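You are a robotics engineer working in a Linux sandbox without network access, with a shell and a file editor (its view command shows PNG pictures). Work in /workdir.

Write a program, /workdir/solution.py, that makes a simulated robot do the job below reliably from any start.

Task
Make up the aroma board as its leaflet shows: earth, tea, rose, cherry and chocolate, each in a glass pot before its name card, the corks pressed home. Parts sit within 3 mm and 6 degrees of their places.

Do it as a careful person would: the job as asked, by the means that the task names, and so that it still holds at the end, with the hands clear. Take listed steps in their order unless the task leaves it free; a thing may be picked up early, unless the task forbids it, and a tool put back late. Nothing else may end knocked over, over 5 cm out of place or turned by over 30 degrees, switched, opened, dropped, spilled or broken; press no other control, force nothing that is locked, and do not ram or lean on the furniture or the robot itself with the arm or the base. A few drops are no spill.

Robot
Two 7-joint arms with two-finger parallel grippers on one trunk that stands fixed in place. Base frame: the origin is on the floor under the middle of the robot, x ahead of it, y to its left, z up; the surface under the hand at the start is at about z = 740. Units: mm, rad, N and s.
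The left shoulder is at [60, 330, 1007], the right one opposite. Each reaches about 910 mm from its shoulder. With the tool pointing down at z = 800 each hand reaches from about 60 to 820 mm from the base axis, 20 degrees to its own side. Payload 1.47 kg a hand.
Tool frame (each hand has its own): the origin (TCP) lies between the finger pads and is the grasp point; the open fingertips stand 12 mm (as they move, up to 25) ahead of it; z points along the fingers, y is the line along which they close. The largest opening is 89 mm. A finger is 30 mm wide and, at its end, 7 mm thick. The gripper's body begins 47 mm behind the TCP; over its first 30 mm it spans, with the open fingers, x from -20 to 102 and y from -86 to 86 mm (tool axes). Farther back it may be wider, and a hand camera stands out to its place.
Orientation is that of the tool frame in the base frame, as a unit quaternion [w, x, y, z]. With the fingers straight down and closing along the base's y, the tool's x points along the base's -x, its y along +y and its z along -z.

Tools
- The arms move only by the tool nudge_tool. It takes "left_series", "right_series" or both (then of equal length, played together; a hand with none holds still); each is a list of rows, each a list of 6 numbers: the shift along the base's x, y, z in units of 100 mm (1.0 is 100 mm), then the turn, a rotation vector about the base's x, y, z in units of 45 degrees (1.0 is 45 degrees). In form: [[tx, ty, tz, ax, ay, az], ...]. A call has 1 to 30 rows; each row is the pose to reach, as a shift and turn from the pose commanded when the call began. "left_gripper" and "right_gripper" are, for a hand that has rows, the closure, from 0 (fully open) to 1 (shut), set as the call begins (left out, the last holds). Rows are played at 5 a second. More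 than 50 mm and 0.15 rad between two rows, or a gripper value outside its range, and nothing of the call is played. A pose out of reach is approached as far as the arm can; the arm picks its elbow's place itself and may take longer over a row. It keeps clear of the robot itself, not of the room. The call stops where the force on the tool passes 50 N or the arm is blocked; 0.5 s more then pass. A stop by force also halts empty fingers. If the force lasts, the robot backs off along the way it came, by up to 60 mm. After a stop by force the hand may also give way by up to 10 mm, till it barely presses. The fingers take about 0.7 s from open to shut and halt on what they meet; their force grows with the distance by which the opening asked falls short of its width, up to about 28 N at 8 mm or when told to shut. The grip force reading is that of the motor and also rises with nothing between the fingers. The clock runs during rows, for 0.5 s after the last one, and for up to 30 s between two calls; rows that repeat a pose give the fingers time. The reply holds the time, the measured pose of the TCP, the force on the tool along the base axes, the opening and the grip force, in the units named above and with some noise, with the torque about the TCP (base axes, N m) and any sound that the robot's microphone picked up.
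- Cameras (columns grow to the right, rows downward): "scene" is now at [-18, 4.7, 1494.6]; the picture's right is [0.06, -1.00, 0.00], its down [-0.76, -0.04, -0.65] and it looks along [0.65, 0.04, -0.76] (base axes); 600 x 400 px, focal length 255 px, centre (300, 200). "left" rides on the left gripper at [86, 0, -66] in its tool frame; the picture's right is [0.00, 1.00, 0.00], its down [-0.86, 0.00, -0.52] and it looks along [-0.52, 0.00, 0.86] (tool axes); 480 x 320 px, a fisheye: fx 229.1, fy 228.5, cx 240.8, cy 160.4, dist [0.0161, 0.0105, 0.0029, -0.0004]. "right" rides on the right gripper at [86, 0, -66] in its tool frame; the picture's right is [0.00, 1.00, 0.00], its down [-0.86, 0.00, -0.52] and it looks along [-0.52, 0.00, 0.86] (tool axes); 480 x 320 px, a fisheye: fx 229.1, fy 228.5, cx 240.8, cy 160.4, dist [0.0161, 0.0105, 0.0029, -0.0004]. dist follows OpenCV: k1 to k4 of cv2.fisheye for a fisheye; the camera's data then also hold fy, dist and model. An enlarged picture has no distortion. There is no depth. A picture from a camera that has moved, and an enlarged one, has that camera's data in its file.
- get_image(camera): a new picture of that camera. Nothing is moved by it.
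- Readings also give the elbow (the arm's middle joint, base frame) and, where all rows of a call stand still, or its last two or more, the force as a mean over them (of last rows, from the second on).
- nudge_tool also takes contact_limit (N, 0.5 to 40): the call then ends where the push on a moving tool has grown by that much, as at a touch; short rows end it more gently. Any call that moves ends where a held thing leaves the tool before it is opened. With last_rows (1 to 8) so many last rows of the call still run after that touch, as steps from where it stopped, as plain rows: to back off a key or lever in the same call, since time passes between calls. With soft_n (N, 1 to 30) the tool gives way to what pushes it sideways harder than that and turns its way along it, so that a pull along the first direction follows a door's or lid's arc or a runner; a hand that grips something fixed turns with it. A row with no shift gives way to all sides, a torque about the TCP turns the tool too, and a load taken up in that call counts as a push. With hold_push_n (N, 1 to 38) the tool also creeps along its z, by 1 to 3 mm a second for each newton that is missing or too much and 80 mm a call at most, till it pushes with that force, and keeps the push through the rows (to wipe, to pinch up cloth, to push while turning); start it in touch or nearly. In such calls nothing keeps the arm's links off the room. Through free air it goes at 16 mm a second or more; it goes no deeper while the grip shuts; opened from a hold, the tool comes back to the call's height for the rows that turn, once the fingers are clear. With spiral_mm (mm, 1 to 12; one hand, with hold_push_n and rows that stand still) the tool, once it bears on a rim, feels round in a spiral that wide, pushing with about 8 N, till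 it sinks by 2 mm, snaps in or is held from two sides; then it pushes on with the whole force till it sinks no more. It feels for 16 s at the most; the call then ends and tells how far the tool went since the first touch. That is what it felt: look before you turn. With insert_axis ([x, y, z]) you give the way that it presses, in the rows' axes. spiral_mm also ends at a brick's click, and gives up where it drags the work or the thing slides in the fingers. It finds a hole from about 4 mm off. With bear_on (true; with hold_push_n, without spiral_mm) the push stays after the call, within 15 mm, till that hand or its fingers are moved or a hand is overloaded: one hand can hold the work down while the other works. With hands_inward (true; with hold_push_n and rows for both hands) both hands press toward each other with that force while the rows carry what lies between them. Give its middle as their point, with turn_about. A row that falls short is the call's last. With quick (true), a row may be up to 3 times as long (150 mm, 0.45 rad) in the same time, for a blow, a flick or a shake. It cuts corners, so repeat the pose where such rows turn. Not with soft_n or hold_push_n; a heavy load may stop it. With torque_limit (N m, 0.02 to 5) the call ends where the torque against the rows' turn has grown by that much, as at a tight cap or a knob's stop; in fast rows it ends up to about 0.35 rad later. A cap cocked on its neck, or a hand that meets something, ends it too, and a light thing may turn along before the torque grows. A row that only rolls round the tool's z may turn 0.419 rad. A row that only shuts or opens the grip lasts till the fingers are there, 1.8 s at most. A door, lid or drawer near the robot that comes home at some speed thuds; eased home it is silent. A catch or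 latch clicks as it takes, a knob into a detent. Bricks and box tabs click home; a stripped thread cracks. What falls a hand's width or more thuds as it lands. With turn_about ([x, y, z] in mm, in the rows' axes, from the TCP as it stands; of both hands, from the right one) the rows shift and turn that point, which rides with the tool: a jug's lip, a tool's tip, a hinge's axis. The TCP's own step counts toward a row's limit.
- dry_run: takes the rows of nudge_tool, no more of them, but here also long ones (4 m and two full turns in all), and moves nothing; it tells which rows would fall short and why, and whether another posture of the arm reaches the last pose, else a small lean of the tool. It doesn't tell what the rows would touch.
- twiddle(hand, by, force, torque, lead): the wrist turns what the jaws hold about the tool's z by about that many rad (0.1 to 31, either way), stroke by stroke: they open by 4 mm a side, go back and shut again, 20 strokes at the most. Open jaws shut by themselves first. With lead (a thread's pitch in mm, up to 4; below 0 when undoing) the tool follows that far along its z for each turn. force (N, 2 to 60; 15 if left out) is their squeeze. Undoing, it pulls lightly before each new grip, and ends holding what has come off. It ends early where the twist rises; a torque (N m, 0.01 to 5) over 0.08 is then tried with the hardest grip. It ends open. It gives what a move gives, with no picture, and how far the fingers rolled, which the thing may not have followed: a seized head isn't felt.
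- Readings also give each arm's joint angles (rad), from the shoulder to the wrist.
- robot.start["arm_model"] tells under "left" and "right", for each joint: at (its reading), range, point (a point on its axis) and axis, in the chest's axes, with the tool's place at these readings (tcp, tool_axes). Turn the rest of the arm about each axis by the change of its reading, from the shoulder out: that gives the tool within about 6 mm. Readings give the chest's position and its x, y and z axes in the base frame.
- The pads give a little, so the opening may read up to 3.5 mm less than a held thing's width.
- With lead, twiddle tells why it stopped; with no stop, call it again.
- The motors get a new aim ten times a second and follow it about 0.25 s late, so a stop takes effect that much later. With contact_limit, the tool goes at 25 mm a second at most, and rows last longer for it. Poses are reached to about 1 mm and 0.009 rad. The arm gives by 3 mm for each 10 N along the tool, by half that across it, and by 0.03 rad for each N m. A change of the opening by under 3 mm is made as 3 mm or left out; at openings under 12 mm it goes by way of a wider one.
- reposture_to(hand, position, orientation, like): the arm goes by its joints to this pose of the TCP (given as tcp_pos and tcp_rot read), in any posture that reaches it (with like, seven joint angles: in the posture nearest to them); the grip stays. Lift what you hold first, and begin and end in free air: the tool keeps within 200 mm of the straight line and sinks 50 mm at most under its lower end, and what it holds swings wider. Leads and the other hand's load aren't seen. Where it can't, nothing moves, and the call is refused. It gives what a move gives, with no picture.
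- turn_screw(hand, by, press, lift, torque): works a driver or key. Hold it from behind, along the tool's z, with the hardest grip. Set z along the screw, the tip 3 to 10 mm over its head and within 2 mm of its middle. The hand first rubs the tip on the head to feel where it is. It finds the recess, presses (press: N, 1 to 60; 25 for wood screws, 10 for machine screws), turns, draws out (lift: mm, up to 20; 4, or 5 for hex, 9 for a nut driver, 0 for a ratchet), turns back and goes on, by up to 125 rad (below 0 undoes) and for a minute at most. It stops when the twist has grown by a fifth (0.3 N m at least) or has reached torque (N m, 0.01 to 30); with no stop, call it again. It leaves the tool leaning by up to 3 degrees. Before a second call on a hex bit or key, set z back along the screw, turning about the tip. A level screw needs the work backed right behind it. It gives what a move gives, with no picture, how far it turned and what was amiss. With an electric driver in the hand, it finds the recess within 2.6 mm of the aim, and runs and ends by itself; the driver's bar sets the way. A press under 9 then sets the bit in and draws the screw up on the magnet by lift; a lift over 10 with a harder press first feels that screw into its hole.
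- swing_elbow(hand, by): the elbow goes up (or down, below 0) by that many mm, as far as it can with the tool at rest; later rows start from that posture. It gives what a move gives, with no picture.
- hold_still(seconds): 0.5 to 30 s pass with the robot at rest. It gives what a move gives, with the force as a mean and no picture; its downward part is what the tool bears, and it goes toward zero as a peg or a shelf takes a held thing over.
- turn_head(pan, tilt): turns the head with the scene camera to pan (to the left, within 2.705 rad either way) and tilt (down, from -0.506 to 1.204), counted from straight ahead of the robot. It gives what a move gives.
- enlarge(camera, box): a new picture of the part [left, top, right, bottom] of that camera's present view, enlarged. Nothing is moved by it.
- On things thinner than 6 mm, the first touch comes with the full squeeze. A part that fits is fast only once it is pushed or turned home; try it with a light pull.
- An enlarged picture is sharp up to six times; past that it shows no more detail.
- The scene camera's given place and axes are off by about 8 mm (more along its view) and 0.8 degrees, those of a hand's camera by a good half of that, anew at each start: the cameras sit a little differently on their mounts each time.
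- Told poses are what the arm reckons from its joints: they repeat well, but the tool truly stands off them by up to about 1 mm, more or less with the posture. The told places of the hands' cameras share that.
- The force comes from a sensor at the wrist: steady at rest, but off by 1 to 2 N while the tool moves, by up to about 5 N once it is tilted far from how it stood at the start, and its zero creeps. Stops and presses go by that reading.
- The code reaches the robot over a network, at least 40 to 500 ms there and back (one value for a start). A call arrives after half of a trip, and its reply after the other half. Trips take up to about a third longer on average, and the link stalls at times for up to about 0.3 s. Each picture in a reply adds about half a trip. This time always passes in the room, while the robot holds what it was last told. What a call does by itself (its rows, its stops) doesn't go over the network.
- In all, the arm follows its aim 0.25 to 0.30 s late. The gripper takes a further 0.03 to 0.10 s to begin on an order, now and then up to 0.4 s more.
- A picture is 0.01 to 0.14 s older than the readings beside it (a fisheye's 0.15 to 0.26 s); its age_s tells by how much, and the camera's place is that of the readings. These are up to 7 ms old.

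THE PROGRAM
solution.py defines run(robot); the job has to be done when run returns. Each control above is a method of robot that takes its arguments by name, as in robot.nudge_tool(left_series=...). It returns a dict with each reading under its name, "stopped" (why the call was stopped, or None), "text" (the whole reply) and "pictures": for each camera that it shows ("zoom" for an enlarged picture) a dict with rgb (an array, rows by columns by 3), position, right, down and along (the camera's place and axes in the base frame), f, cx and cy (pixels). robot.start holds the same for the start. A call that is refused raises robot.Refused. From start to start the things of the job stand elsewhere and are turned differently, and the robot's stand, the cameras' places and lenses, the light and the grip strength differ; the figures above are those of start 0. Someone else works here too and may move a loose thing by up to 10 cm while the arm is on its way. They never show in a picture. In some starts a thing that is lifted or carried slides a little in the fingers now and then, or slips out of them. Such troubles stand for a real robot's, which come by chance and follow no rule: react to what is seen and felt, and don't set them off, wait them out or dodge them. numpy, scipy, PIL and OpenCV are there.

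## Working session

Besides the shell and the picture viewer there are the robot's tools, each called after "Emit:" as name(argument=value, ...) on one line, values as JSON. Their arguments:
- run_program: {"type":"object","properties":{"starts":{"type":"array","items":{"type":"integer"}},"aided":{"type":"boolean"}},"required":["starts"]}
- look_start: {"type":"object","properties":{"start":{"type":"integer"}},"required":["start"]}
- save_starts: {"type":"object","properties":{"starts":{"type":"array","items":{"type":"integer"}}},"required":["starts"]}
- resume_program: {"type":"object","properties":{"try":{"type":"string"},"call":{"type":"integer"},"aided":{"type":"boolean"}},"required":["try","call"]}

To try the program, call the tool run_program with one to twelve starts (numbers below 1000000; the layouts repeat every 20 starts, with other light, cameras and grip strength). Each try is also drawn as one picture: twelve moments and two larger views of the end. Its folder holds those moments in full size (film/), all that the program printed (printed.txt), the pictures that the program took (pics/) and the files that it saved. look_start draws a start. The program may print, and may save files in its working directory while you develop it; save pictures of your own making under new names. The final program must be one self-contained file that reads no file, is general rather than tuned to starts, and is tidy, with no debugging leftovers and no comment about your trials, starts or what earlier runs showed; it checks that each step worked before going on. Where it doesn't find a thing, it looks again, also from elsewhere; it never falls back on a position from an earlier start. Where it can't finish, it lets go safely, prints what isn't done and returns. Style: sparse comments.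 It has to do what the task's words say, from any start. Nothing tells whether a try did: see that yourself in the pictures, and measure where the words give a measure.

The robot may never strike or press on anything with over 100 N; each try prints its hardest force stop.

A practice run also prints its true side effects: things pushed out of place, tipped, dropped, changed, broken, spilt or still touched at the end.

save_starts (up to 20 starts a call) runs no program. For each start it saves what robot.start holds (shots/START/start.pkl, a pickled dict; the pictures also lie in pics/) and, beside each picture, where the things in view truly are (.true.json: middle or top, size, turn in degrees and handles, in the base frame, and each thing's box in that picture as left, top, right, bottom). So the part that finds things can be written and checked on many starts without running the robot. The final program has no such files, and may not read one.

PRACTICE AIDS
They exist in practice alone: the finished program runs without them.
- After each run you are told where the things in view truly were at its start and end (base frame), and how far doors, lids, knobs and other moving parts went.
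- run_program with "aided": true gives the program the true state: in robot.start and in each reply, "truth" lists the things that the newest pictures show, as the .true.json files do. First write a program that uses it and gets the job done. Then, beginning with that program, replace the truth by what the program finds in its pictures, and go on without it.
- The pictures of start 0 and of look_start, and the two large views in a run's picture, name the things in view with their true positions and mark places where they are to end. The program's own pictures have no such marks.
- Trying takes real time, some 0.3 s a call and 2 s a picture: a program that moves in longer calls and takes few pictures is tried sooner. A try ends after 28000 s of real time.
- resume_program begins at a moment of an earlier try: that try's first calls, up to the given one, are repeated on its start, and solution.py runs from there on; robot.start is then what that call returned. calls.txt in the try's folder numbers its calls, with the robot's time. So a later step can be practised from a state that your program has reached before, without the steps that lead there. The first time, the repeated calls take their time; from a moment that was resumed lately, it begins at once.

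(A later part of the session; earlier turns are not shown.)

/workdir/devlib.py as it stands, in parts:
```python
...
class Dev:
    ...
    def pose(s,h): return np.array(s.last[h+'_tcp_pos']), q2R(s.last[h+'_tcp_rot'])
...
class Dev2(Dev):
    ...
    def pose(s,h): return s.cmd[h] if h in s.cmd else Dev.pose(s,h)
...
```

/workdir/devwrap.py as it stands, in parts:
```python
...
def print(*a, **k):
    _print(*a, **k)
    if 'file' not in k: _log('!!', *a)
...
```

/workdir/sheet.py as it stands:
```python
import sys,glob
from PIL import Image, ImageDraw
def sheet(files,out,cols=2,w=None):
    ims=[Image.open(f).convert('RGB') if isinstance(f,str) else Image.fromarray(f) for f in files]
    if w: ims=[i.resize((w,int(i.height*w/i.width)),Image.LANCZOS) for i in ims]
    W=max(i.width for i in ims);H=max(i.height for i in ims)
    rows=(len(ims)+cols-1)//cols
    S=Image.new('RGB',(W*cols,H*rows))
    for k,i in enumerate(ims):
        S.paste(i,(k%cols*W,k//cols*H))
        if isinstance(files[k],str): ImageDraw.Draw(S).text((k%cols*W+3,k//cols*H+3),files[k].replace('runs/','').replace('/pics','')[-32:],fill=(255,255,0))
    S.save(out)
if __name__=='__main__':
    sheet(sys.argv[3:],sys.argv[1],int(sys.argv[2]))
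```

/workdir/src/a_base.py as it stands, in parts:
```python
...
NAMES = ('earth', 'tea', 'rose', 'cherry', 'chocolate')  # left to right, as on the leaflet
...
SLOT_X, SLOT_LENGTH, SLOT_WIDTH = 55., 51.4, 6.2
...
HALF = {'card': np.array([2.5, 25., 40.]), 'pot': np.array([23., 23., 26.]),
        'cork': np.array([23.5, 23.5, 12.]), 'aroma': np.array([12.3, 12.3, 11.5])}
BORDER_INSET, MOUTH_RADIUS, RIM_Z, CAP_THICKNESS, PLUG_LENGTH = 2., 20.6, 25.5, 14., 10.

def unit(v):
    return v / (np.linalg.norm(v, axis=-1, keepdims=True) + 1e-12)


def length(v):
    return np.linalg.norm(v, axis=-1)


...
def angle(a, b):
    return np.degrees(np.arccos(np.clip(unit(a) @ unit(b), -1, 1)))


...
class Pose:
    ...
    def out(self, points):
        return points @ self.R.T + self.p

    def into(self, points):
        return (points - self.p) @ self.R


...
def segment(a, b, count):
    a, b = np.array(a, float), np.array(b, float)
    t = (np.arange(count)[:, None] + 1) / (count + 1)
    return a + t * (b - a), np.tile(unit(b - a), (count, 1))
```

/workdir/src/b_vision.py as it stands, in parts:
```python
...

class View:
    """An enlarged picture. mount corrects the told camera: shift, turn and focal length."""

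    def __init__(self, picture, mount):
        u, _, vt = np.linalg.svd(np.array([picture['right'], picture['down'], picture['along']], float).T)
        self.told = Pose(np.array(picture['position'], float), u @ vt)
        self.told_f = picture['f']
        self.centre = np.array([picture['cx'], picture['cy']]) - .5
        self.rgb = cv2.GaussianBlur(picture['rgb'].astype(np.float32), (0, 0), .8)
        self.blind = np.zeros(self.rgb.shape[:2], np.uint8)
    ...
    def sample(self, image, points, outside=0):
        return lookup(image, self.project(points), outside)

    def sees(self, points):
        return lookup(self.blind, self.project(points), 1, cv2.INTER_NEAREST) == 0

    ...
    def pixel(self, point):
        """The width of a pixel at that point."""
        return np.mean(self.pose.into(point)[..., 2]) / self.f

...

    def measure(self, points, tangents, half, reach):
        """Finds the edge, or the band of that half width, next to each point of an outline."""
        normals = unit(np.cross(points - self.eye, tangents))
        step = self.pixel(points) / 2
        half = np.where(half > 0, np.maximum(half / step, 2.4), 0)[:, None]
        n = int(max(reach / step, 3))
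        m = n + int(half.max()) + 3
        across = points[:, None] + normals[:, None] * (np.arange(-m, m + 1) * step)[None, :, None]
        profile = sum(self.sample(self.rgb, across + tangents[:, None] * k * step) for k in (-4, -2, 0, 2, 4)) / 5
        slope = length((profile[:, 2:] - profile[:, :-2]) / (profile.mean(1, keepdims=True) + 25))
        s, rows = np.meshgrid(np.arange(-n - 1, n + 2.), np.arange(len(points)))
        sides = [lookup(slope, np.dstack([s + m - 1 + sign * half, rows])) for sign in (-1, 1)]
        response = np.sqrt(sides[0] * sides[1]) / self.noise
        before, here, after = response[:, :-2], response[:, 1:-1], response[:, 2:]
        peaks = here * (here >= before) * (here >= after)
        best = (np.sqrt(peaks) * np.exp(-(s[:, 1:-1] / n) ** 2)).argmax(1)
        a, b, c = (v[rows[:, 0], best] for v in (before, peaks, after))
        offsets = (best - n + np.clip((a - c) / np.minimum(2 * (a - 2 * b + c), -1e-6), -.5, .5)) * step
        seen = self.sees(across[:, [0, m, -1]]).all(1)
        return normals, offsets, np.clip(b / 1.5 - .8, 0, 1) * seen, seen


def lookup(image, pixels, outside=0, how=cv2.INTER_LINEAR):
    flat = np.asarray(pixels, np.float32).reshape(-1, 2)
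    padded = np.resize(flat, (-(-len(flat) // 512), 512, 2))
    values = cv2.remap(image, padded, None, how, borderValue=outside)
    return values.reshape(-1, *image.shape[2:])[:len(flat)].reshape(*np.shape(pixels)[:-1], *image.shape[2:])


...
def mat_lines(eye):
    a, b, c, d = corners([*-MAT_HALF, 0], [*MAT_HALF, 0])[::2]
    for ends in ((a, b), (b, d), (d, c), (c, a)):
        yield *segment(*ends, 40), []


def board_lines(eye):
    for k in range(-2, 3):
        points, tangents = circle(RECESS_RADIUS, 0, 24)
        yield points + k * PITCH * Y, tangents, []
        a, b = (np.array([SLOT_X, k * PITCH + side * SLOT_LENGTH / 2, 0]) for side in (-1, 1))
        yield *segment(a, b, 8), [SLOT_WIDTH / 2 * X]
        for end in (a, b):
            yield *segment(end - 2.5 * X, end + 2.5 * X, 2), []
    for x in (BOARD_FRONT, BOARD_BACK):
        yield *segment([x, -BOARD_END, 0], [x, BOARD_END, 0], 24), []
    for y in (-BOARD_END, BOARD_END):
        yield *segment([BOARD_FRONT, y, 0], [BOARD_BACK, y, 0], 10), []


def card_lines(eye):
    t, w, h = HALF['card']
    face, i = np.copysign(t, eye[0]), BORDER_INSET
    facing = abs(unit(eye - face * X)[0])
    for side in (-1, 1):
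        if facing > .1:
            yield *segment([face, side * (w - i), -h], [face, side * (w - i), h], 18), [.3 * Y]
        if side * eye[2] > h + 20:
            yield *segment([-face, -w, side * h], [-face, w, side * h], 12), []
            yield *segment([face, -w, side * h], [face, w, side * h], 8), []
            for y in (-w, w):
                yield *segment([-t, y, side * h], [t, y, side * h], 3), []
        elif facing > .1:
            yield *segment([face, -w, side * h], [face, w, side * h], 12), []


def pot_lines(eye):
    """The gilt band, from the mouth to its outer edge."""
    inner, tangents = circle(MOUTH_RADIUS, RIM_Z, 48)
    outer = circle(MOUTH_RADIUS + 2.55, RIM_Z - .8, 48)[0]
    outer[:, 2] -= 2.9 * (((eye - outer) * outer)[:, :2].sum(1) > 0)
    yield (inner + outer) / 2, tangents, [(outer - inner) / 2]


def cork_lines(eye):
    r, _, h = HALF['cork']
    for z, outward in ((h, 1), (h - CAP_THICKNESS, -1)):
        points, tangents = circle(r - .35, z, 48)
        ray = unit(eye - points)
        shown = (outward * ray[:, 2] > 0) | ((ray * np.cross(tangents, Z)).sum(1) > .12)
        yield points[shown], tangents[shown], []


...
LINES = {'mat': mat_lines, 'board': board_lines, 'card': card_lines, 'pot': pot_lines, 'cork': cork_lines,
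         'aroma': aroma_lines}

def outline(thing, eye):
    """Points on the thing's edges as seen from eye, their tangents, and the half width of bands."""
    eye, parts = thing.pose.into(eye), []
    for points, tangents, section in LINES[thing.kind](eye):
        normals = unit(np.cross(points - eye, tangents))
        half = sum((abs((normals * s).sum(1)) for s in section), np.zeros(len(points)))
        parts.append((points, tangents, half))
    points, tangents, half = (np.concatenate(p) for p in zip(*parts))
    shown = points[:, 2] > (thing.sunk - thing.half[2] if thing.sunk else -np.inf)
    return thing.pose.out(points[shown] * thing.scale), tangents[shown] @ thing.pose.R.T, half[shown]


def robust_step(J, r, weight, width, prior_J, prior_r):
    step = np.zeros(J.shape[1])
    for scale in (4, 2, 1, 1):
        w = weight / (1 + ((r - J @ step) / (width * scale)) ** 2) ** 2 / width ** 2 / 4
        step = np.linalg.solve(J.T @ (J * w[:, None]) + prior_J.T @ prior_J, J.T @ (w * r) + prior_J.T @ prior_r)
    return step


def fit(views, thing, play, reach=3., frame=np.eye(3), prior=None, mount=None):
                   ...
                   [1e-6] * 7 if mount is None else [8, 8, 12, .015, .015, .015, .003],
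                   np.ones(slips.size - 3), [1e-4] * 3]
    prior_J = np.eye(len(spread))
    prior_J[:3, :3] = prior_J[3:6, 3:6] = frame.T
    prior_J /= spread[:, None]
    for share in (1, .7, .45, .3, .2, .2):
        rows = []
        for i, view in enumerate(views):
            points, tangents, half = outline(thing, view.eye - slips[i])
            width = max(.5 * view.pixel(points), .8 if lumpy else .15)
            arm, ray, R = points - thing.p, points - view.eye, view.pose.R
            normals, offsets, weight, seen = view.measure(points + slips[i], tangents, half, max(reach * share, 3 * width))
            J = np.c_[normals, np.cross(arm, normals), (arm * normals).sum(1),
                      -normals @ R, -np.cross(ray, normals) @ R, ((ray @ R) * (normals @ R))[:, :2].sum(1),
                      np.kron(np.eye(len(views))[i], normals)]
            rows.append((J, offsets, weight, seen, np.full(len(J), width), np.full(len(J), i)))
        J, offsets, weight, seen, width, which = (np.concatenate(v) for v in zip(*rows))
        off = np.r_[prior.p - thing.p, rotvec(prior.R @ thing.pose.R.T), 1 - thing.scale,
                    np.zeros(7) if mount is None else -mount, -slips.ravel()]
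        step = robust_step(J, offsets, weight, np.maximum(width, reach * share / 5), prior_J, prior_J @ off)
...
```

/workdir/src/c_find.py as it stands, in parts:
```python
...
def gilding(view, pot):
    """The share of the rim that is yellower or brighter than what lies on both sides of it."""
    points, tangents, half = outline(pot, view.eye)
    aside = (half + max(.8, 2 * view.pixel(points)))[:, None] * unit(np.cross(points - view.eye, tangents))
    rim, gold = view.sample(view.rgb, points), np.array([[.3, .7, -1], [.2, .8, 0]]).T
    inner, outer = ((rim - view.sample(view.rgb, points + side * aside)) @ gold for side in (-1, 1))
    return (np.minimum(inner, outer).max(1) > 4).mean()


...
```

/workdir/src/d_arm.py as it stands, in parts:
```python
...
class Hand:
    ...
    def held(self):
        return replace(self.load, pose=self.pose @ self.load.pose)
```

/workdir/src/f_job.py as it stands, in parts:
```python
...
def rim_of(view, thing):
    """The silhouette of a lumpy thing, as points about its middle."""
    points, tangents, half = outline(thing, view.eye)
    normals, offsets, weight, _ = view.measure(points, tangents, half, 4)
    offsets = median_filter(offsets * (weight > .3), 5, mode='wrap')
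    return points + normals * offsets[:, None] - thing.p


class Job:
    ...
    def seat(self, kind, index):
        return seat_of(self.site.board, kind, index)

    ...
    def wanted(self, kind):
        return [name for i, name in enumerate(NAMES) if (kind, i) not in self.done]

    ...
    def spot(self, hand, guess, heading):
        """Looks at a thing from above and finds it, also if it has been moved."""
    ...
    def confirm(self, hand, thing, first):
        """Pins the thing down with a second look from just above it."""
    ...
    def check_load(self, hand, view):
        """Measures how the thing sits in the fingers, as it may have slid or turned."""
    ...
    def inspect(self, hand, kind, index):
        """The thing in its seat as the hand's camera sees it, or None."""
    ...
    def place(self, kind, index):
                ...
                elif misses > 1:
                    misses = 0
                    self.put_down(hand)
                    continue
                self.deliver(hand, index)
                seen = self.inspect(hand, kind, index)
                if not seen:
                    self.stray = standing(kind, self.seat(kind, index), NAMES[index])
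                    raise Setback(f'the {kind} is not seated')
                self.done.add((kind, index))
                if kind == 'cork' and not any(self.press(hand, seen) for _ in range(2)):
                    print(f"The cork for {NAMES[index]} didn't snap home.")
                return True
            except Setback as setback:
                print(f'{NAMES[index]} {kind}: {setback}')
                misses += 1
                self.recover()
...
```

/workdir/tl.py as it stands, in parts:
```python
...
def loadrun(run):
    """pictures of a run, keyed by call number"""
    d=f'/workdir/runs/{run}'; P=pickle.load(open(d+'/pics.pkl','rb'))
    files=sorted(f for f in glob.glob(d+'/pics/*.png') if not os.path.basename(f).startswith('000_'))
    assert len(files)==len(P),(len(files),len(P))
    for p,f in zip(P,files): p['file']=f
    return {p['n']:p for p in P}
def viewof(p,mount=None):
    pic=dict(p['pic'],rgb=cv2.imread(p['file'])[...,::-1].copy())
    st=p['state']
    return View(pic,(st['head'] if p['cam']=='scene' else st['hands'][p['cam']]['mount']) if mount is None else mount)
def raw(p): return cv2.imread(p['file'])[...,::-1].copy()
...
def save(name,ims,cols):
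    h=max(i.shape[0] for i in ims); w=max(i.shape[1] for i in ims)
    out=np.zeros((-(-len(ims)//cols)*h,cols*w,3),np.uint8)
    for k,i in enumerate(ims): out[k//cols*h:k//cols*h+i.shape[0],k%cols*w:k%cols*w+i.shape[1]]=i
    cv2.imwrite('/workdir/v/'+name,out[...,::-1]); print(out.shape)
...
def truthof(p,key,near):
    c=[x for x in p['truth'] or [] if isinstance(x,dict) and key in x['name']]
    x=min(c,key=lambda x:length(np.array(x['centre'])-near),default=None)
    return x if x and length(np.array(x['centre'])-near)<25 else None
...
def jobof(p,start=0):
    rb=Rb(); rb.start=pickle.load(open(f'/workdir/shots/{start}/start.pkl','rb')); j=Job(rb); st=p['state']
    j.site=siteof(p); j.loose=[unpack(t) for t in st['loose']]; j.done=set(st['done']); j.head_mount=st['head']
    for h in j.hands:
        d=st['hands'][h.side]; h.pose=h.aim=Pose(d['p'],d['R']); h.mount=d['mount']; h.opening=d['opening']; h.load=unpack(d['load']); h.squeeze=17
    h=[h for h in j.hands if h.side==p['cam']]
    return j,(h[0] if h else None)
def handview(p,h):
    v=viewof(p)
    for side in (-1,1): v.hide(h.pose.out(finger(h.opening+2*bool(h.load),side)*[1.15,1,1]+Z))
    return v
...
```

View /workdir/v/a.png

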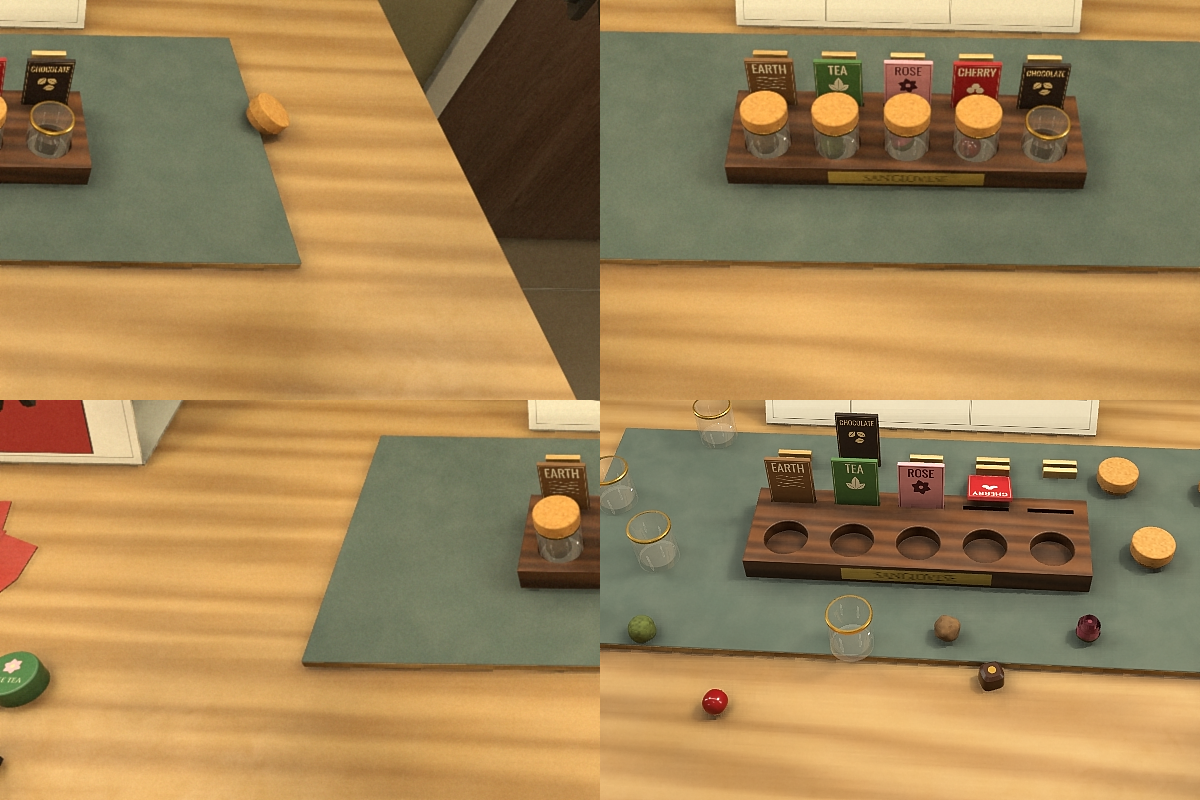

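```bash
cd /workdir && cp -r src src_v2 && python - <<'E'
import pickle
s=pickle.load(open('/workdir/shots/0/start.pkl','rb'))
for j in s['arm_model']['left']['joints'] if 'joints' in s['arm_model']['left'] else [s['arm_model']['left']]: print(j)
E
cat > u11.py <<'E'
# card fits on saved pictures: spot, confirm, in hand, inspect
from tl import *
import collections
runs=[f'012_start{s}' for s in range(12)]
def err(t,tr): 
    yaw=(np.degrees(np.arctan2(t.pose.R[1,1],t.pose.R[0,1]))-tr['yaw']+90)%180-90
    return np.r_[t.p-tr['centre'],angle(t.axis,Z)-tr['tilt'],yaw,t.support]
E=collections.defaultdict(list)
for run in runs:
    R=loadrun(run); first=None; e=[]
    for n,p in R.items():
        if p['cam']=='scene' or 'calib' in p['who']: continue
        j,h=jobof(p)
        if not j.wanted('card'): break
        v=handview(p,h); h.look=lambda *a: v
        if 'spot' in p['who']:
            name=j.wanted('card')[0]; g=[t for t in j.loose if t.kind=='card' and t.name==name]
            if not g: first=None; continue
            g=g[0]; g.sunk=16; j.travel=lambda *a,**k: None
            try: thing,first=j.spot(h,g,0); what='spot'
            except Setback as s: print(run,n,s); first=None; continue
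        elif 'confirm' in p['who']:
            if not first: continue
            try: j.confirm(h,thing,first); what='confirm'; load=None; pre=replace(thing)
            except Setback as s: print(run,n,s); continue
        elif h.load:
            tr=truthof(p,h.load.name+' name',h.held().p)
            if not tr or tr['tilt']>5 or abs(tr['yaw']+90)>3 or length(h.held().p-tr['centre'])>7: continue
            j.check_load(h,v); thing=h.held(); what='hand'
        elif 'inspect' in p['who']:
            i=NAMES.index(j.wanted('card')[0]); thing=j.inspect(h,'card',i); what='inspect'
            if not thing: print(run,n,'not seated',truthof(p,NAMES[i]+' name',j.seat('card',i).p)); continue
        else: continue
        tr=truthof(p,thing.name+' name',thing.p)
        if not tr: print(run,n,what,'far',thing.p); continue
        e.append((what,n,thing.name,p['cam'],err(thing,tr)))
    for cam in ('left','right'):
        mine=[x for x in e if x[3]==cam]
        if not mine: continue
        off=np.median([x[4][:3] for x in mine],0)
        for what,n,name,_,x in mine:
            x=x-np.r_[off,0,0,0]; E[what].append(x)
            if abs(x[:5]).max()>2.2 or x[5]<.55: print(run,n,what,name,x)
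for k,e in E.items(): print(k,len(e),np.mean(e,0),np.std(e,0))
E
time python u11.py
```

```text
{'at': [-1.08385, -0.70215, 0.75363, 2.24188, 0.46356, 1.46363, 2.62655], 'range': [[-3.05433, 3.05433], [-2.02458, 2.05949], [-3.05433, 3.05433], [-0.05236, 3.15905], [-3.05433, 3.05433], [-1.65806, 3.10669], [-3.05433, 3.05433]], 'point': [[60.0, 330.0, 0.0], [60.0, 330.0, 0.0], [-28.5, 162.8, 223.7], [16.9, 171.8, 248.4], [336.7, 313.1, 281.2], [336.7, 313.1, 281.2], [403.1, 350.3, 184.3]], 'axis': [[0.0, 0.0, -1.0], [-0.8838, 0.4679, 0.0], [0.3022, 0.5708, -0.7635], [-0.4, 0.8029, 0.4419], [-0.8656, -0.4895, 0.1058], [-0.4925, 0.8703, -0.0031], [-0.0025, 0.0021, 1.0]], 'slides': [False, False, False, False, False, False, False], 'tcp': [403.4, 350.0, 34.5], 'tool_axes': [[-1.0, 0.0001, -0.0025], [0.0001, 1.0, -0.0021], [0.0025, -0.0021, -1.0]]}
012_start0 52 spot earth [-4.19  0.62 -0.87  1.06 -0.21  0.87]
012_start0 76 spot tea [-3.16  0.22  1.32  1.9   0.15  0.98]
012_start0 79 confirm tea [-2.76  0.   -0.46  4.01  0.23  0.98]
012_start0 126 spot cherry [-2.94  0.38  1.27  1.64  0.26  1.  ]
012_start1 56 the card has moved
012_start1 52 spot earth [ -1.68   1.59   1.37   1.16 -11.14   0.79]
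012_start1 59 spot earth [-4.79  2.13 -0.56  0.32  0.4   0.84]
012_start1 62 confirm earth [-1.81  0.98 -5.83  1.36  0.08  0.84]
012_start1 156 spot chocolate [-2.54  0.27  1.08  1.08  0.1   1.  ]
012_start2 52 spot earth [-2.64  0.75 -1.13  1.29 -8.63  0.75]
012_start2 56 confirm earth [-0.77 -0.11 -2.38  0.11 -1.1   0.75]
012_start2 72 inspect earth [ 0.12 -0.16 -2.79  0.31 -0.14  0.93]
012_start2 116 hand rose [1.38 0.01 2.8  0.16 0.77 0.92]
012_start2 140 hand rose [1.49 0.03 2.28 1.52 0.8  0.93]
012_start2 77 spot tea [-2.75  0.06  1.17  1.87 -0.32  0.98]
012_start3 125 hand rose [ 1.65  0.4   3.15  0.97 -0.16  0.98]
012_start3 127 hand rose [ 1.19  0.47  2.4  -0.8   0.01  0.96]
012_start3 86 spot tea [-2.37 -0.    0.78  2.07 -0.19  1.  ]
012_start3 159 spot cherry [-2.65  0.    1.26  2.09 -0.31  0.95]
012_start4 52 spot earth [-6.13  0.9  -0.35  1.01  0.65  0.82]
012_start4 150 spot chocolate [-3.19  0.17  0.63  1.11 -0.29  0.95]
012_start4 153 confirm chocolate [-2.97  0.05 -0.18  4.44  0.06  0.95]
012_start5 52 spot earth [-3.74  0.89  0.    1.92  0.01  0.91]
012_start5 70 inspect earth [ 0.79 -0.56 -2.67 -1.65  0.78  0.77]
012_start5 150 spot chocolate [-3.76  0.09  0.39  1.68 -0.62  0.89]
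012_start5 126 spot cherry [-3.06  0.47  1.11  0.84 -0.04  0.96]
012_start6 237 not seated {'name': 'rose name card', 'centre': [672.0, 49.0, 780.0], 'size': [50.0, 5.0, 80.0], 'yaw': -90.0, 'tilt': 90, 'foot_top_z': [778.0, 783.0]}
012_start6 51 spot earth [-2.92  0.06  0.44  2.05 -0.43  0.93]
012_start6 99 spot rose [-4.93  0.37  0.18  0.3  -4.03  0.76]
012_start6 103 confirm rose [ 0.64  0.    4.81  0.5  -0.1   0.76]
012_start6 113 hand rose [1.08 0.51 4.67 0.94 0.08 0.93]
012_start6 115 hand rose [ 0.79  0.31  4.44 -0.77  0.03  0.89]
012_start6 180 hand rose [ 2.03 -0.41 -2.78 -3.81 -0.12  0.82]
012_start6 182 hand rose [ 1.79 -0.23 -3.87 -3.54 -0.09  0.8 ]
012_start6 74 spot tea [-2.21 -0.25  0.82  1.56 -0.14  1.  ]
012_start7 51 spot earth [-2.88  0.17  1.02  1.48 -0.12  1.  ]
012_start7 96 spot rose [ -5.36   1.     1.04   0.5  -10.3    0.71]
012_start7 112 hand rose [1.88 0.12 5.66 0.92 0.07 0.93]
012_start7 114 hand rose [ 2.36  0.66  5.69 -0.88 -0.22  0.98]
012_start7 135 hand rose [ 1.27  0.44  3.    0.79 -0.45  0.95]
012_start7 137 hand rose [ 0.44  1.3   3.41 -0.85 -0.25  1.  ]
012_start7 150 spot cherry [-3.22  0.01  0.81  1.47 -0.32  1.  ]
012_start7 172 spot chocolate [-2.47 -0.23  0.7   1.36 -0.51  1.  ]
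012_start8 50 spot earth [-3.45 -0.69 -2.2   0.15 -0.52  0.88]
012_start8 97 spot rose [-3.88  0.27  0.16  1.39 -8.07  0.73]
012_start8 111 hand rose [ 0.95  0.54  3.92  1.36 -0.1   0.92]
012_start8 124 spot cherry [-3.02 -0.46  1.24  1.46 -0.28  1.  ]
012_start8 147 spot chocolate [-2.9  -0.56  1.13  1.56 -0.27  1.  ]
012_start9 51 spot earth [-2.51 -0.29  1.07  1.82 -0.22  1.  ]
012_start9 75 spot tea [-2.35  1.63  0.96  0.83 -4.57  0.82]
012_start9 112 hand rose [-0.25 -1.27 -2.39  0.78 -0.    0.79]
012_start9 125 spot cherry [-2.21  0.49  0.79  1.85 -0.03  1.  ]
012_start9 148 spot chocolate [-2.22  0.25  0.68  1.79 -0.02  1.  ]
012_start9 160 hand chocolate [ 0.95 -0.36  3.77  0.95  0.08  0.96]
012_start9 162 hand chocolate [ 0.65 -0.51  3.73 -0.19 -0.12  0.96]
012_start9 191 hand chocolate [ 0.12  0.24  2.7   0.87 -0.4   0.93]
012_start10 51 spot earth [ 0.95  0.05 -0.09  0.03 -5.94  0.76]
012_start10 55 confirm earth [ 10.3  -11.34   0.01   0.06  -0.61   0.76]
012_start10 63 spot earth [ 1.08 -0.12  0.11  0.14 -5.85  0.75]
012_start10 67 confirm earth [-0.73  0.33  4.88  1.83  0.44  0.75]
012_start10 83 inspect earth [ 1.6  -0.05 -3.15 -1.95  0.14  0.88]
012_start10 113 spot rose [ -3.28   0.58  -0.01   0.37 -10.4    0.84]
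012_start10 117 confirm rose [ 3.92  0.32  0.56  0.04 -4.84  0.84]
012_start10 224 spot chocolate [-2.85  0.22  1.12  1.24 -1.42  0.91]
012_start10 236 hand chocolate [ 0.43  0.12 -2.7   1.29  0.24  0.95]
012_start10 201 spot cherry [-2.25 -0.3   0.44  2.21 -0.03  1.  ]
012_start11 216 not seated None
012_start11 52 spot earth [-0.01 -0.19  0.08  0.08 -6.2   0.75]
012_start11 56 confirm earth [ 0.01  0.19 -0.08  0.03 -6.3   0.75]
spot 53 [-2.31  0.22  0.3   1.03 -1.57  0.93] [1.46 0.54 0.79 0.66 3.07 0.09]
confirm 52 [ 0.13 -0.12 -0.15  0.35 -0.24  0.93] [1.7  1.6  1.37 0.83 1.12 0.09]
hand 109 [ 0.35 -0.05  0.58  0.02  0.02  0.94] [0.64 0.4  1.55 0.85 0.38 0.05]
inspect 47 [ 0.23 -0.13 -0.71 -0.06  0.05  0.92] [0.57 0.37 0.83 0.65 0.3  0.06]
real	0m55.436s
user	0m55.352s
sys	0m1.607s
```

```bash
cd /workdir && cat > u12.py <<'E'
from tl import *
ims=[]
R=loadrun('012_start5')
for n,p in R.items():
    if 'spot' in p['who'] and n<200:
        j,h=jobof(p); name=j.wanted('card')
        if not name: break
        t=[x for x in p['truth'] if isinstance(x,dict) and name[0]+' name' in x['name']][0]
        v=viewof(p); c=np.array(t['centre'],float)
        yy,zz=np.meshgrid(np.arange(32,-32,-.25),np.arange(50,-46,-.25))
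        pts=np.dstack([0*yy-2.5,yy,zz])+c
        im=np.clip(v.sample(raw(p).astype(np.float32),pts),0,255).astype(np.uint8)
        ims.append(im)
        lum=im.astype(float).mean(2)[260:290].mean(0); print(name[0],np.round(lum[18:46]).astype(int).tolist(),np.round(lum[-46:-18]).astype(int).tolist())
save('a.png',ims,5)
E
python u12.py
```

```text
earth [97, 96, 95, 94, 94, 93, 93, 93, 94, 95, 95, 92, 83, 70, 55, 43, 38, 42, 54, 65, 71, 66, 55, 44, 38, 38, 39, 41] [50, 50, 50, 51, 51, 51, 51, 49, 47, 47, 54, 66, 80, 89, 88, 76, 61, 51, 49, 56, 67, 78, 87, 91, 91, 90, 89, 88]
tea [78, 75, 71, 67, 64, 62, 62, 65, 68, 70, 72, 71, 68, 63, 58, 54, 51, 48, 48, 47, 47, 47, 47, 47, 48, 48, 48, 48] [57, 61, 65, 68, 69, 67, 65, 62, 60, 60, 61, 64, 67, 70, 73, 74, 76, 77, 78, 79, 79, 80, 80, 81, 82, 82, 83, 83]
rose [103, 103, 102, 102, 101, 101, 101, 100, 100, 99, 99, 99, 100, 102, 103, 104, 104, 101, 95, 85, 74, 67, 68, 77, 87, 93, 95, 94] [104, 105, 106, 106, 106, 106, 106, 106, 107, 108, 109, 106, 101, 92, 82, 74, 76, 90, 105, 112, 109, 104, 100, 98, 96, 95, 95, 96]
cherry [86, 82, 77, 73, 69, 68, 69, 71, 73, 75, 74, 70, 66, 61, 56, 52, 49, 48, 48, 48, 48, 48, 48, 49, 49, 49, 49, 49] [62, 67, 70, 70, 69, 67, 65, 63, 64, 66, 70, 73, 76, 78, 79, 80, 80, 80, 81, 81, 82, 82, 83, 84, 85, 86, 86, 87]
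chocolate [89, 89, 88, 88, 87, 87, 87, 88, 88, 90, 92, 93, 89, 77, 57, 37, 22, 18, 23, 35, 48, 53, 48, 36, 24, 18, 15, 17] [21, 22, 22, 21, 21, 21, 21, 21, 19, 18, 18, 25, 38, 53, 61, 55, 41, 26, 20, 23, 38, 58, 78, 91, 97, 97, 95, 93]
(384, 1280, 3)
```

View /workdir/v/a.png

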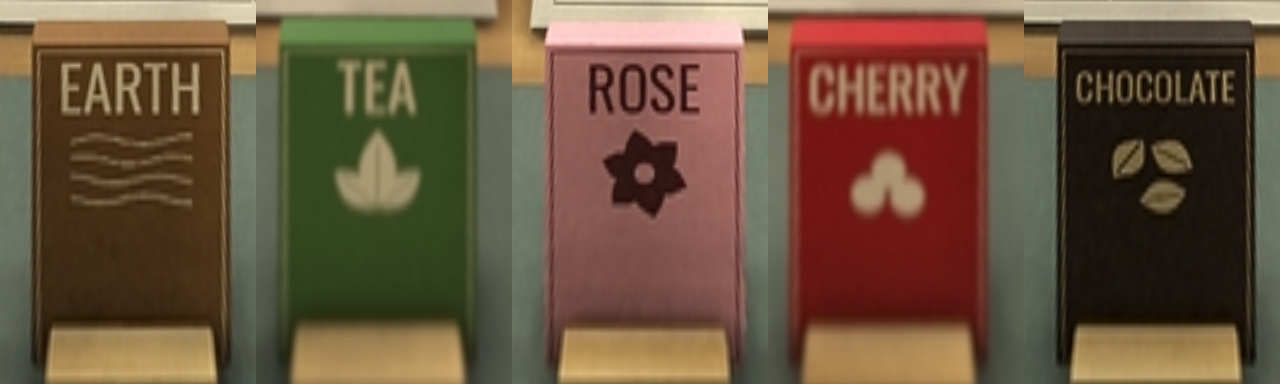

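```bash
cd /workdir && python - <<'E'
import re
p='src/b_vision.py'; s=open(p).read()
a=s.index('    def measure(self'); b=s.index('def lookup(')
s=s[:a]+'''    def measure(self, points, tangents, style, reach):
        """Finds the edge, band or thin line next to each point of an outline."""
        normals = unit(np.cross(points - self.eye, tangents))
        step, shade = self.pixel(points) / 2, style[:, 1:]
        half = np.where(style[:, :1] > 0, np.maximum(style[:, :1] / step, 2.4), 0)
        n = int(max(reach / step, 3))
        m = n + int(half.max()) + 5
        across = points[:, None] + normals[:, None] * (np.arange(-m, m + 1) * step)[None, :, None]
        profile = sum(self.sample(self.rgb, across + tangents[:, None] * k * step) for k in (-4, -2, 0, 2, 4)) / 5
        profile /= profile.mean(1, keepdims=True) + 25
        slope, light = length(profile[:, 2:] - profile[:, :-2]), profile[:, 1:-1].mean(2)
        s, rows = np.meshgrid(np.arange(-n - 1, n + 2.), np.arange(len(points)))

        def at(values, shift):
            return lookup(values, np.dstack([s + m - 1 + shift, rows]))
        ridge = np.minimum(*(shade * (at(light, 0) - at(light, sign * half - sign)) for sign in (-1, 1)))
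        ridge = shade * (2 * at(light, 0) - at(light, -4) - at(light, 4)) * (ridge > 0)
        response = np.where(shade == 0, np.sqrt(at(slope, -half) * at(slope, half)), np.maximum(ridge, 0)) / self.noise
        before, here, after = response[:, :-2], response[:, 1:-1], response[:, 2:]
        peaks = here * (here >= before) * (here >= after)
        best = (np.sqrt(peaks) * np.exp(-(s[:, 1:-1] / n) ** 2)).argmax(1)
        a, b, c = (v[rows[:, 0], best] for v in (before, peaks, after))
        offsets = (best - n + np.clip((a - c) / np.minimum(2 * (a - 2 * b + c), -1e-6), -.5, .5)) * step
        seen = self.sees(across[:, [2, m, -3]]).all(1)
        return normals, offsets, np.clip(b / 1.5 - .8, 0, 1) * seen, seen


'''+s[b:]
s=s.replace('''        ridge = np.minimum(*(shade * (at(light, 0) - at(light, sign * half - sign)) for sign in (-1, 1)))
        ridge = shade * (2 * at(light, 0) - at(light, -4) - at(light, 4)) * (ridge > 0)
        response = np.where(shade == 0, np.sqrt(at(slope, -half) * at(slope, half)), np.maximum(ridge, 0)) / self.noise
''','''        flanks = [np.maximum(shade * (at(light, 0) - at(light, shift)), 0) for shift in (-4, 4)]
        response = np.sqrt(np.where(shade, 4 * flanks[0] * flanks[1], at(slope, -half) * at(slope, half))) / self.noise
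''')
a=s.index('def card_lines'); b=s.index('def pot_lines')
s=s[:a]+'''def card_lines(eye):
    t, w, h = HALF['card']
    face = np.copysign(t, eye[0])
    facing = abs(unit(eye - face * X)[0]) > .1
    for side in (-1, 1):
        if facing:
            yield *segment([face, side * w, -h], [face, side * w, h], 14), []
        if side * eye[1] > w + 15:
            yield *segment([-face, side * w, -h], [-face, side * w, h], 14), []
        if facing or side * eye[2] > h + 20:
            yield *segment([face, -w, side * h], [face, w, side * h], 10), []
        if side * eye[2] > h + 20:
            yield *segment([-face, -w, side * h], [-face, w, side * h], 12), []
            for y in (-w, w):
                yield *segment([-t, y, side * h], [t, y, side * h], 3), []


def border_lines(eye):
    """The thin frame printed on a card."""
    t, w, h = HALF['card'] - [0, BORDER_INSET, BORDER_INSET]
    face = np.copysign(t, eye[0])
    facing = abs(unit(eye - face * X)[0])
    for side in (-1, 1):
        if facing > .1:
            yield segment([face, side * w, -h], [face, side * w, h], 14)
        if facing > .45:
            yield segment([face, -w, side * h], [face, w, side * h], 10)


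'''+s[b:]
a=s.index('def outline('); b=s.index('def robust_step')
s=s[:a]+'''def outline(thing, eye):
    """Points on the thing's edges as seen from eye, their tangents, and their style: the half width of a
    band, and 1 for a light thin line or -1 for a dark one."""
    eye, parts = thing.pose.into(eye), []
    for points, tangents, section in LINES[thing.kind](eye):
        normals = unit(np.cross(points - eye, tangents))
        half = sum((abs((normals * s).sum(1)) for s in section), np.zeros(len(points)))
        parts.append((points, tangents, np.c_[half, 0 * half]))
    if thing.kind == 'card' and thing.name:
        style = [0, -1 if thing.name == 'rose' else 1]
        parts += [(points, tangents, np.tile(style, (len(points), 1))) for points, tangents in border_lines(eye)]
    points, tangents, style = (np.concatenate(p) for p in zip(*parts))
    shown = points[:, 2] > (thing.sunk - thing.half[2] if thing.sunk else -np.inf)
    return thing.pose.out(points[shown] * thing.scale), tangents[shown] @ thing.pose.R.T, style[shown]


'''+s[b:]
s=s.replace("points, tangents, half = outline(thing, view.eye - slips[i])","points, tangents, style = outline(thing, view.eye - slips[i])").replace("view.measure(points + slips[i], tangents, half, max(reach * share, 3 * width))","view.measure(points + slips[i], tangents, style,\n                                                          max(reach * share, 3 * width))")
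open(p,'w').write(s)
p='src/c_find.py'; s=open(p).read()
s=s.replace("""    points, tangents, half = outline(pot, view.eye)
    aside = (half + max""","""    points, tangents, style = outline(pot, view.eye)
    aside = (style[:, 0] + max""")
open(p,'w').write(s)
p='src/f_job.py'; s=open(p).read()
s=s.replace("""    points, tangents, half = outline(thing, view.eye)
    normals, offsets, weight, _ = view.measure(points, tangents, half, 4)""","""    points, tangents, style = outline(thing, view.eye)
    normals, offsets, weight, _ = view.measure(points, tangents, style, 4)""")
open(p,'w').write(s)
p='src/a_base.py'; s=open(p).read()
s=s.replace("PLUG_LENGTH = 2., 20.6","PLUG_LENGTH = 1.8, 20.6")
open(p,'w').write(s)
E
time python u11.py
```

```text
012_start0 100 spot rose [ 4.2  -0.09 -0.07  0.4   0.12  0.78]
012_start1 70 hand earth [ 0.62  0.4  -3.93  1.51  0.38  0.83]
012_start1 72 hand earth [-0.51 -0.38 -4.35  0.63  0.39  0.79]
012_start1 159 confirm chocolate [-0.5  -0.02 -4.66  0.87  0.3   1.  ]
012_start2 72 not seated {'name': 'earth name card', 'centre': [666.0, 144.0, 802.0], 'size': [50.0, 5.0, 80.0], 'yaw': -90.0, 'tilt': 2, 'foot_top_z': [762.0, 842.0]}
012_start2 65 hand earth [-1.69  0.63 -6.44  0.31  0.68  0.85]
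012_start2 116 hand rose [-0.44  0.2  -2.59 -0.59  0.78  0.85]
012_start2 90 hand tea [-1.68 -1.17 -5.61 -0.69 -0.87  0.81]
012_start3 68 hand earth [-0.88  0.13 -3.03  0.48  0.04  0.82]
012_start3 187 confirm chocolate [-0.09 -0.74 -3.94  1.08  0.36  1.  ]
012_start3 198 hand chocolate [-0.67  0.08 -3.83  1.18  0.27  0.79]
012_start4 115 hand rose [ 0.33  0.17 -2.44  0.19  0.52  0.95]
012_start4 162 hand chocolate [-0.43 -1.02 -3.28  0.34  0.07  0.85]
012_start4 138 hand cherry [-0.42 -0.45 -2.92  0.28 -0.14  0.83]
012_start5 163 hand chocolate [ 0.44 -0.18 -3.44  0.36 -0.07  0.95]
012_start5 165 hand chocolate [ 0.74  0.7   2.94 -1.34  0.55  0.7 ]
012_start5 75 spot tea [-2.46 -0.03 -0.16  1.24  6.36  0.7 ]
012_start5 126 spot cherry [-0.14  0.4   0.55  0.35  2.56  0.86]
012_start5 138 hand cherry [-1.06 -0.29 -2.57  0.31  0.33  0.82]
012_start6 237 not seated {'name': 'rose name card', 'centre': [672.0, 49.0, 780.0], 'size': [50.0, 5.0, 80.0], 'yaw': -90.0, 'tilt': 90, 'foot_top_z': [778.0, 783.0]}
012_start6 62 hand earth [-0.5  -0.53 -2.66  1.37 -0.12  0.85]
012_start6 64 hand earth [-0.92 -0.01 -2.89 -0.21 -0.08  0.79]
012_start6 99 spot rose [ 2.39 -0.51 -0.08  2.57 -0.07  0.86]
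012_start6 145 hand rose [ 0.91  0.52 -3.42  1.25  0.07  0.55]
012_start6 180 hand rose [ 1.4  -0.29 -5.22 -3.41 -0.08  0.51]
012_start6 182 hand rose [ 2.12  0.3  -2.84 -3.55 -0.15  0.5 ]
012_start6 74 spot tea [ 0.19 -0.44  1.74  0.9   3.79  0.81]
012_start6 86 hand tea [-0.6   0.   -2.56  0.37  0.11  0.81]
012_start6 88 hand tea [ 0.   -0.92 -2.6  -0.54 -0.38  0.84]
012_start7 135 hand rose [-0.92  0.44 -3.54 -0.07 -0.31  0.84]
012_start8 73 spot tea [-3.32 -0.38  0.52  0.25  6.03  0.69]
012_start8 97 spot rose [ 2.46 -0.52 -0.41  2.55 -0.48  0.74]
012_start9 112 hand rose [ 0.   -1.75 -1.    0.75  0.    0.52]
012_start9 114 hand rose [-0.56 -0.31 -3.85 -0.45 -0.02  0.83]
012_start9 137 hand cherry [-1.29 -1.05 -3.51  0.06  0.24  0.85]
012_start9 160 hand chocolate [-1.53 -0.61 -3.31  0.24  0.08  0.82]
012_start9 162 hand chocolate [ 0.54 -0.63  4.28 -0.04 -0.08  0.75]
012_start9 191 hand chocolate [-1.12  0.03 -5.48 -2.06 -0.46  0.81]
012_start9 213 hand chocolate [ 0.22  0.41 -4.08 -1.82 -0.26  0.5 ]
012_start9 215 hand chocolate [ 0.52  0.24 -7.94  0.5  -0.03  0.52]
012_start10 55 the card has moved
012_start10 51 spot earth [2.45 1.09 1.39 0.37 5.56 0.67]
012_start10 63 spot earth [3.01 0.79 1.16 0.23 5.36 0.77]
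012_start10 113 spot rose [  1.7    0.91   1.58   0.41 -13.65   0.7 ]
012_start10 117 confirm rose [  4.    -0.36  -2.76   0.12 -12.39   0.7 ]
012_start10 227 confirm chocolate [-0.28  0.43 -4.48  0.74  0.24  0.84]
012_start10 238 hand chocolate [-1.24 -1.41 -4.17  0.34  0.32  0.87]
012_start11 56 the card has moved
012_start11 216 not seated None
012_start11 52 spot earth [0.   0.   0.   0.6  7.65 0.73]
spot 53 [0.29 0.08 0.07 0.68 0.39 0.9 ] [1.2  0.42 0.55 0.6  2.77 0.12]
confirm 51 [ 0.01  0.09  0.15  0.2  -0.13  0.91] [0.62 0.27 1.31 0.19 1.76 0.11]
hand 109 [ 0.01 -0.12 -0.69 -0.02  0.05  0.89] [0.61 0.45 2.05 0.78 0.35 0.12]
inspect 46 [-0.06 -0.16 -0.43  0.16 -0.05  0.92] [0.45 0.37 0.56 0.52 0.29 0.07]
real	1m6.613s
user	1m6.992s
sys	0m1.264s
```

```bash
cd /workdir && python - <<'E'
p='src/b_vision.py'; s=open(p).read()
a=s.index('    def measure(self'); b=s.index('        before, here, after')
s=s[:a]+'''    def measure(self, points, tangents, style, reach):
        """Finds the edge next to each point of an outline."""
        normals = unit(np.cross(points - self.eye, tangents))
        step = self.pixel(points) / 2
        half, inset, shade = style.T[..., None] / [[[step]], [[step]], [[1]]]
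        half = np.where(half > 0, np.maximum(half, 2.4), 0)
        n = int(max(reach / step, 3))
        m = n + int(max(half.max(), abs(inset).max() + 3)) + 3
        across = points[:, None] + normals[:, None] * (np.arange(-m, m + 1) * step)[None, :, None]
        profile = sum(self.sample(self.rgb, across + tangents[:, None] * k * step) for k in (-4, -2, 0, 2, 4)) / 5
        profile /= profile.mean(1, keepdims=True) + 25
        slope, light = length(profile[:, 2:] - profile[:, :-2]), profile[:, 1:-1].mean(2)
        s, rows = np.meshgrid(np.arange(-n - 1, n + 2.), np.arange(len(points)))

        def at(values, shift):
            return lookup(values, np.dstack([s + m - 1 + shift, rows]))
        flanks = [np.maximum(shade * (at(light, inset) - at(light, inset + shift)), 0) for shift in (-4, 4)]
        response = (np.sqrt(at(slope, -half) * at(slope, half)) + RW * np.sqrt(flanks[0] * flanks[1])) / self.noise
'''+s[b:]
s=s.replace("seen = self.sees(across[:, [2, m, -3]]).all(1)","seen = self.sees(across[:, [m - n, m, m + n]]).all(1)")
a=s.index('def card_lines'); b=s.index('def pot_lines')
s=s[:a]+'''def card_lines(eye):
    t, w, h = HALF['card']
    face = np.copysign(t, eye[0])
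    facing = abs(unit(eye - face * X)[0]) > .1
    for side in (-1, 1):
        if facing:
            yield *segment([face, side * w, -h], [face, side * w, h], 20), 0, -side * BORDER_INSET * Y
        if side * eye[1] > w + 15:
            yield *segment([-face, side * w, -h], [-face, side * w, h], 14), 0, 0
        if facing or side * eye[2] > h + 20:
            yield *segment([face, -w, side * h], [face, w, side * h], 10), 0, -side * BORDER_INSET * Z
        if side * eye[2] > h + 20:
            yield *segment([-face, -w, side * h], [-face, w, side * h], 12), 0, 0
            for y in (-w, w):
                yield *segment([-t, y, side * h], [t, y, side * h], 3), 0, 0


'''+s[b:]
a=s.index('def outline('); b=s.index('    points, tangents, style = (np.conc')
s=s[:a]+'''def outline(thing, eye):
    """Points on the thing's edges as seen from eye, their tangents and their style. That is the half width
    of a band, how far a thin printed line lies beside the edge, and whether that is light (1) or dark (-1)."""
    eye, parts = thing.pose.into(eye), []
    ink = {'rose': -1, '': 0}.get(thing.name, 1)
    for points, tangents, band, line in LINES[thing.kind](eye):
        normals = unit(np.cross(points - eye, tangents))
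        half, inset = abs((normals * band).sum(1)), (normals * line).sum(1)
        parts.append((points, tangents, np.c_[half, inset, ink * (abs(inset) > .8)]))
'''+s[b:]
s=s.replace("yield *segment(*ends, 40), []","yield *segment(*ends, 40), 0, 0").replace("tangents, []","tangents, 0, 0").replace("[SLOT_WIDTH / 2 * X]","SLOT_WIDTH / 2 * X, 0").replace("), []","), 0, 0").replace("[(outer - inner) / 2]","(outer - inner) / 2, 0").replace("tangents[shown], []","tangents[shown], 0, 0").replace("R.T, []","R.T, 0, 0")
s=s.replace("class View:","RW = 3.\nclass View:")
open(p,'w').write(s)
E
grep -n "\[\]" src/b_vision.py; time python u11.py
```

```text
198:        rows = []
234:    view, starts = views[-1], []Traceback (most recent call last):
  File "/workdir/u11.py", line 20, in <module>
    try: thing,first=j.spot(h,g,0); what='spot'
                     ~~~~~~^^^^^^^
  File "/workdir/src/f_job.py", line 234, in spot
    found = [t for t in self.things_in(view, guess.p, 140, kinds) if t.quality > .58]
                        ~~~~~~~~~~~~~~^^^^^^^^^^^^^^^^^^^^^^^^^^^
  File "/workdir/src/f_job.py", line 119, in things_in
    return find_things(view, self.site, [kind for kind in kinds if self.wanted(kind)], middle, half)
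  File "/workdir/src/c_find.py", line 226, in find_things
    found = [judged(view, thing, white) for kind in kinds for thing in candidates(view, site, kind, places, step, 20)]
                                                                       ~~~~~~~~~~^^^^^^^^^^^^^^^^^^^^^^^^^^^^^^^^^^^^
  File "/workdir/src/c_find.py", line 134, in candidates
    points, tangents, _ = outline(standing(kind, Pose(np.zeros(3), R)), eye)
                          ~~~~~~~^^^^^^^^^^^^^^^^^^^^^^^^^^^^^^^^^^^^^^^^^^^
  File "/workdir/src/b_vision.py", line 165, in outline
    eye, parts = thing.pose.into(eye), 0, 0
    ^^^^^^^^^^
ValueError: too many values to unpack (expected 2)

real	0m0.445s
user	0m0.571s
sys	0m0.070s
```

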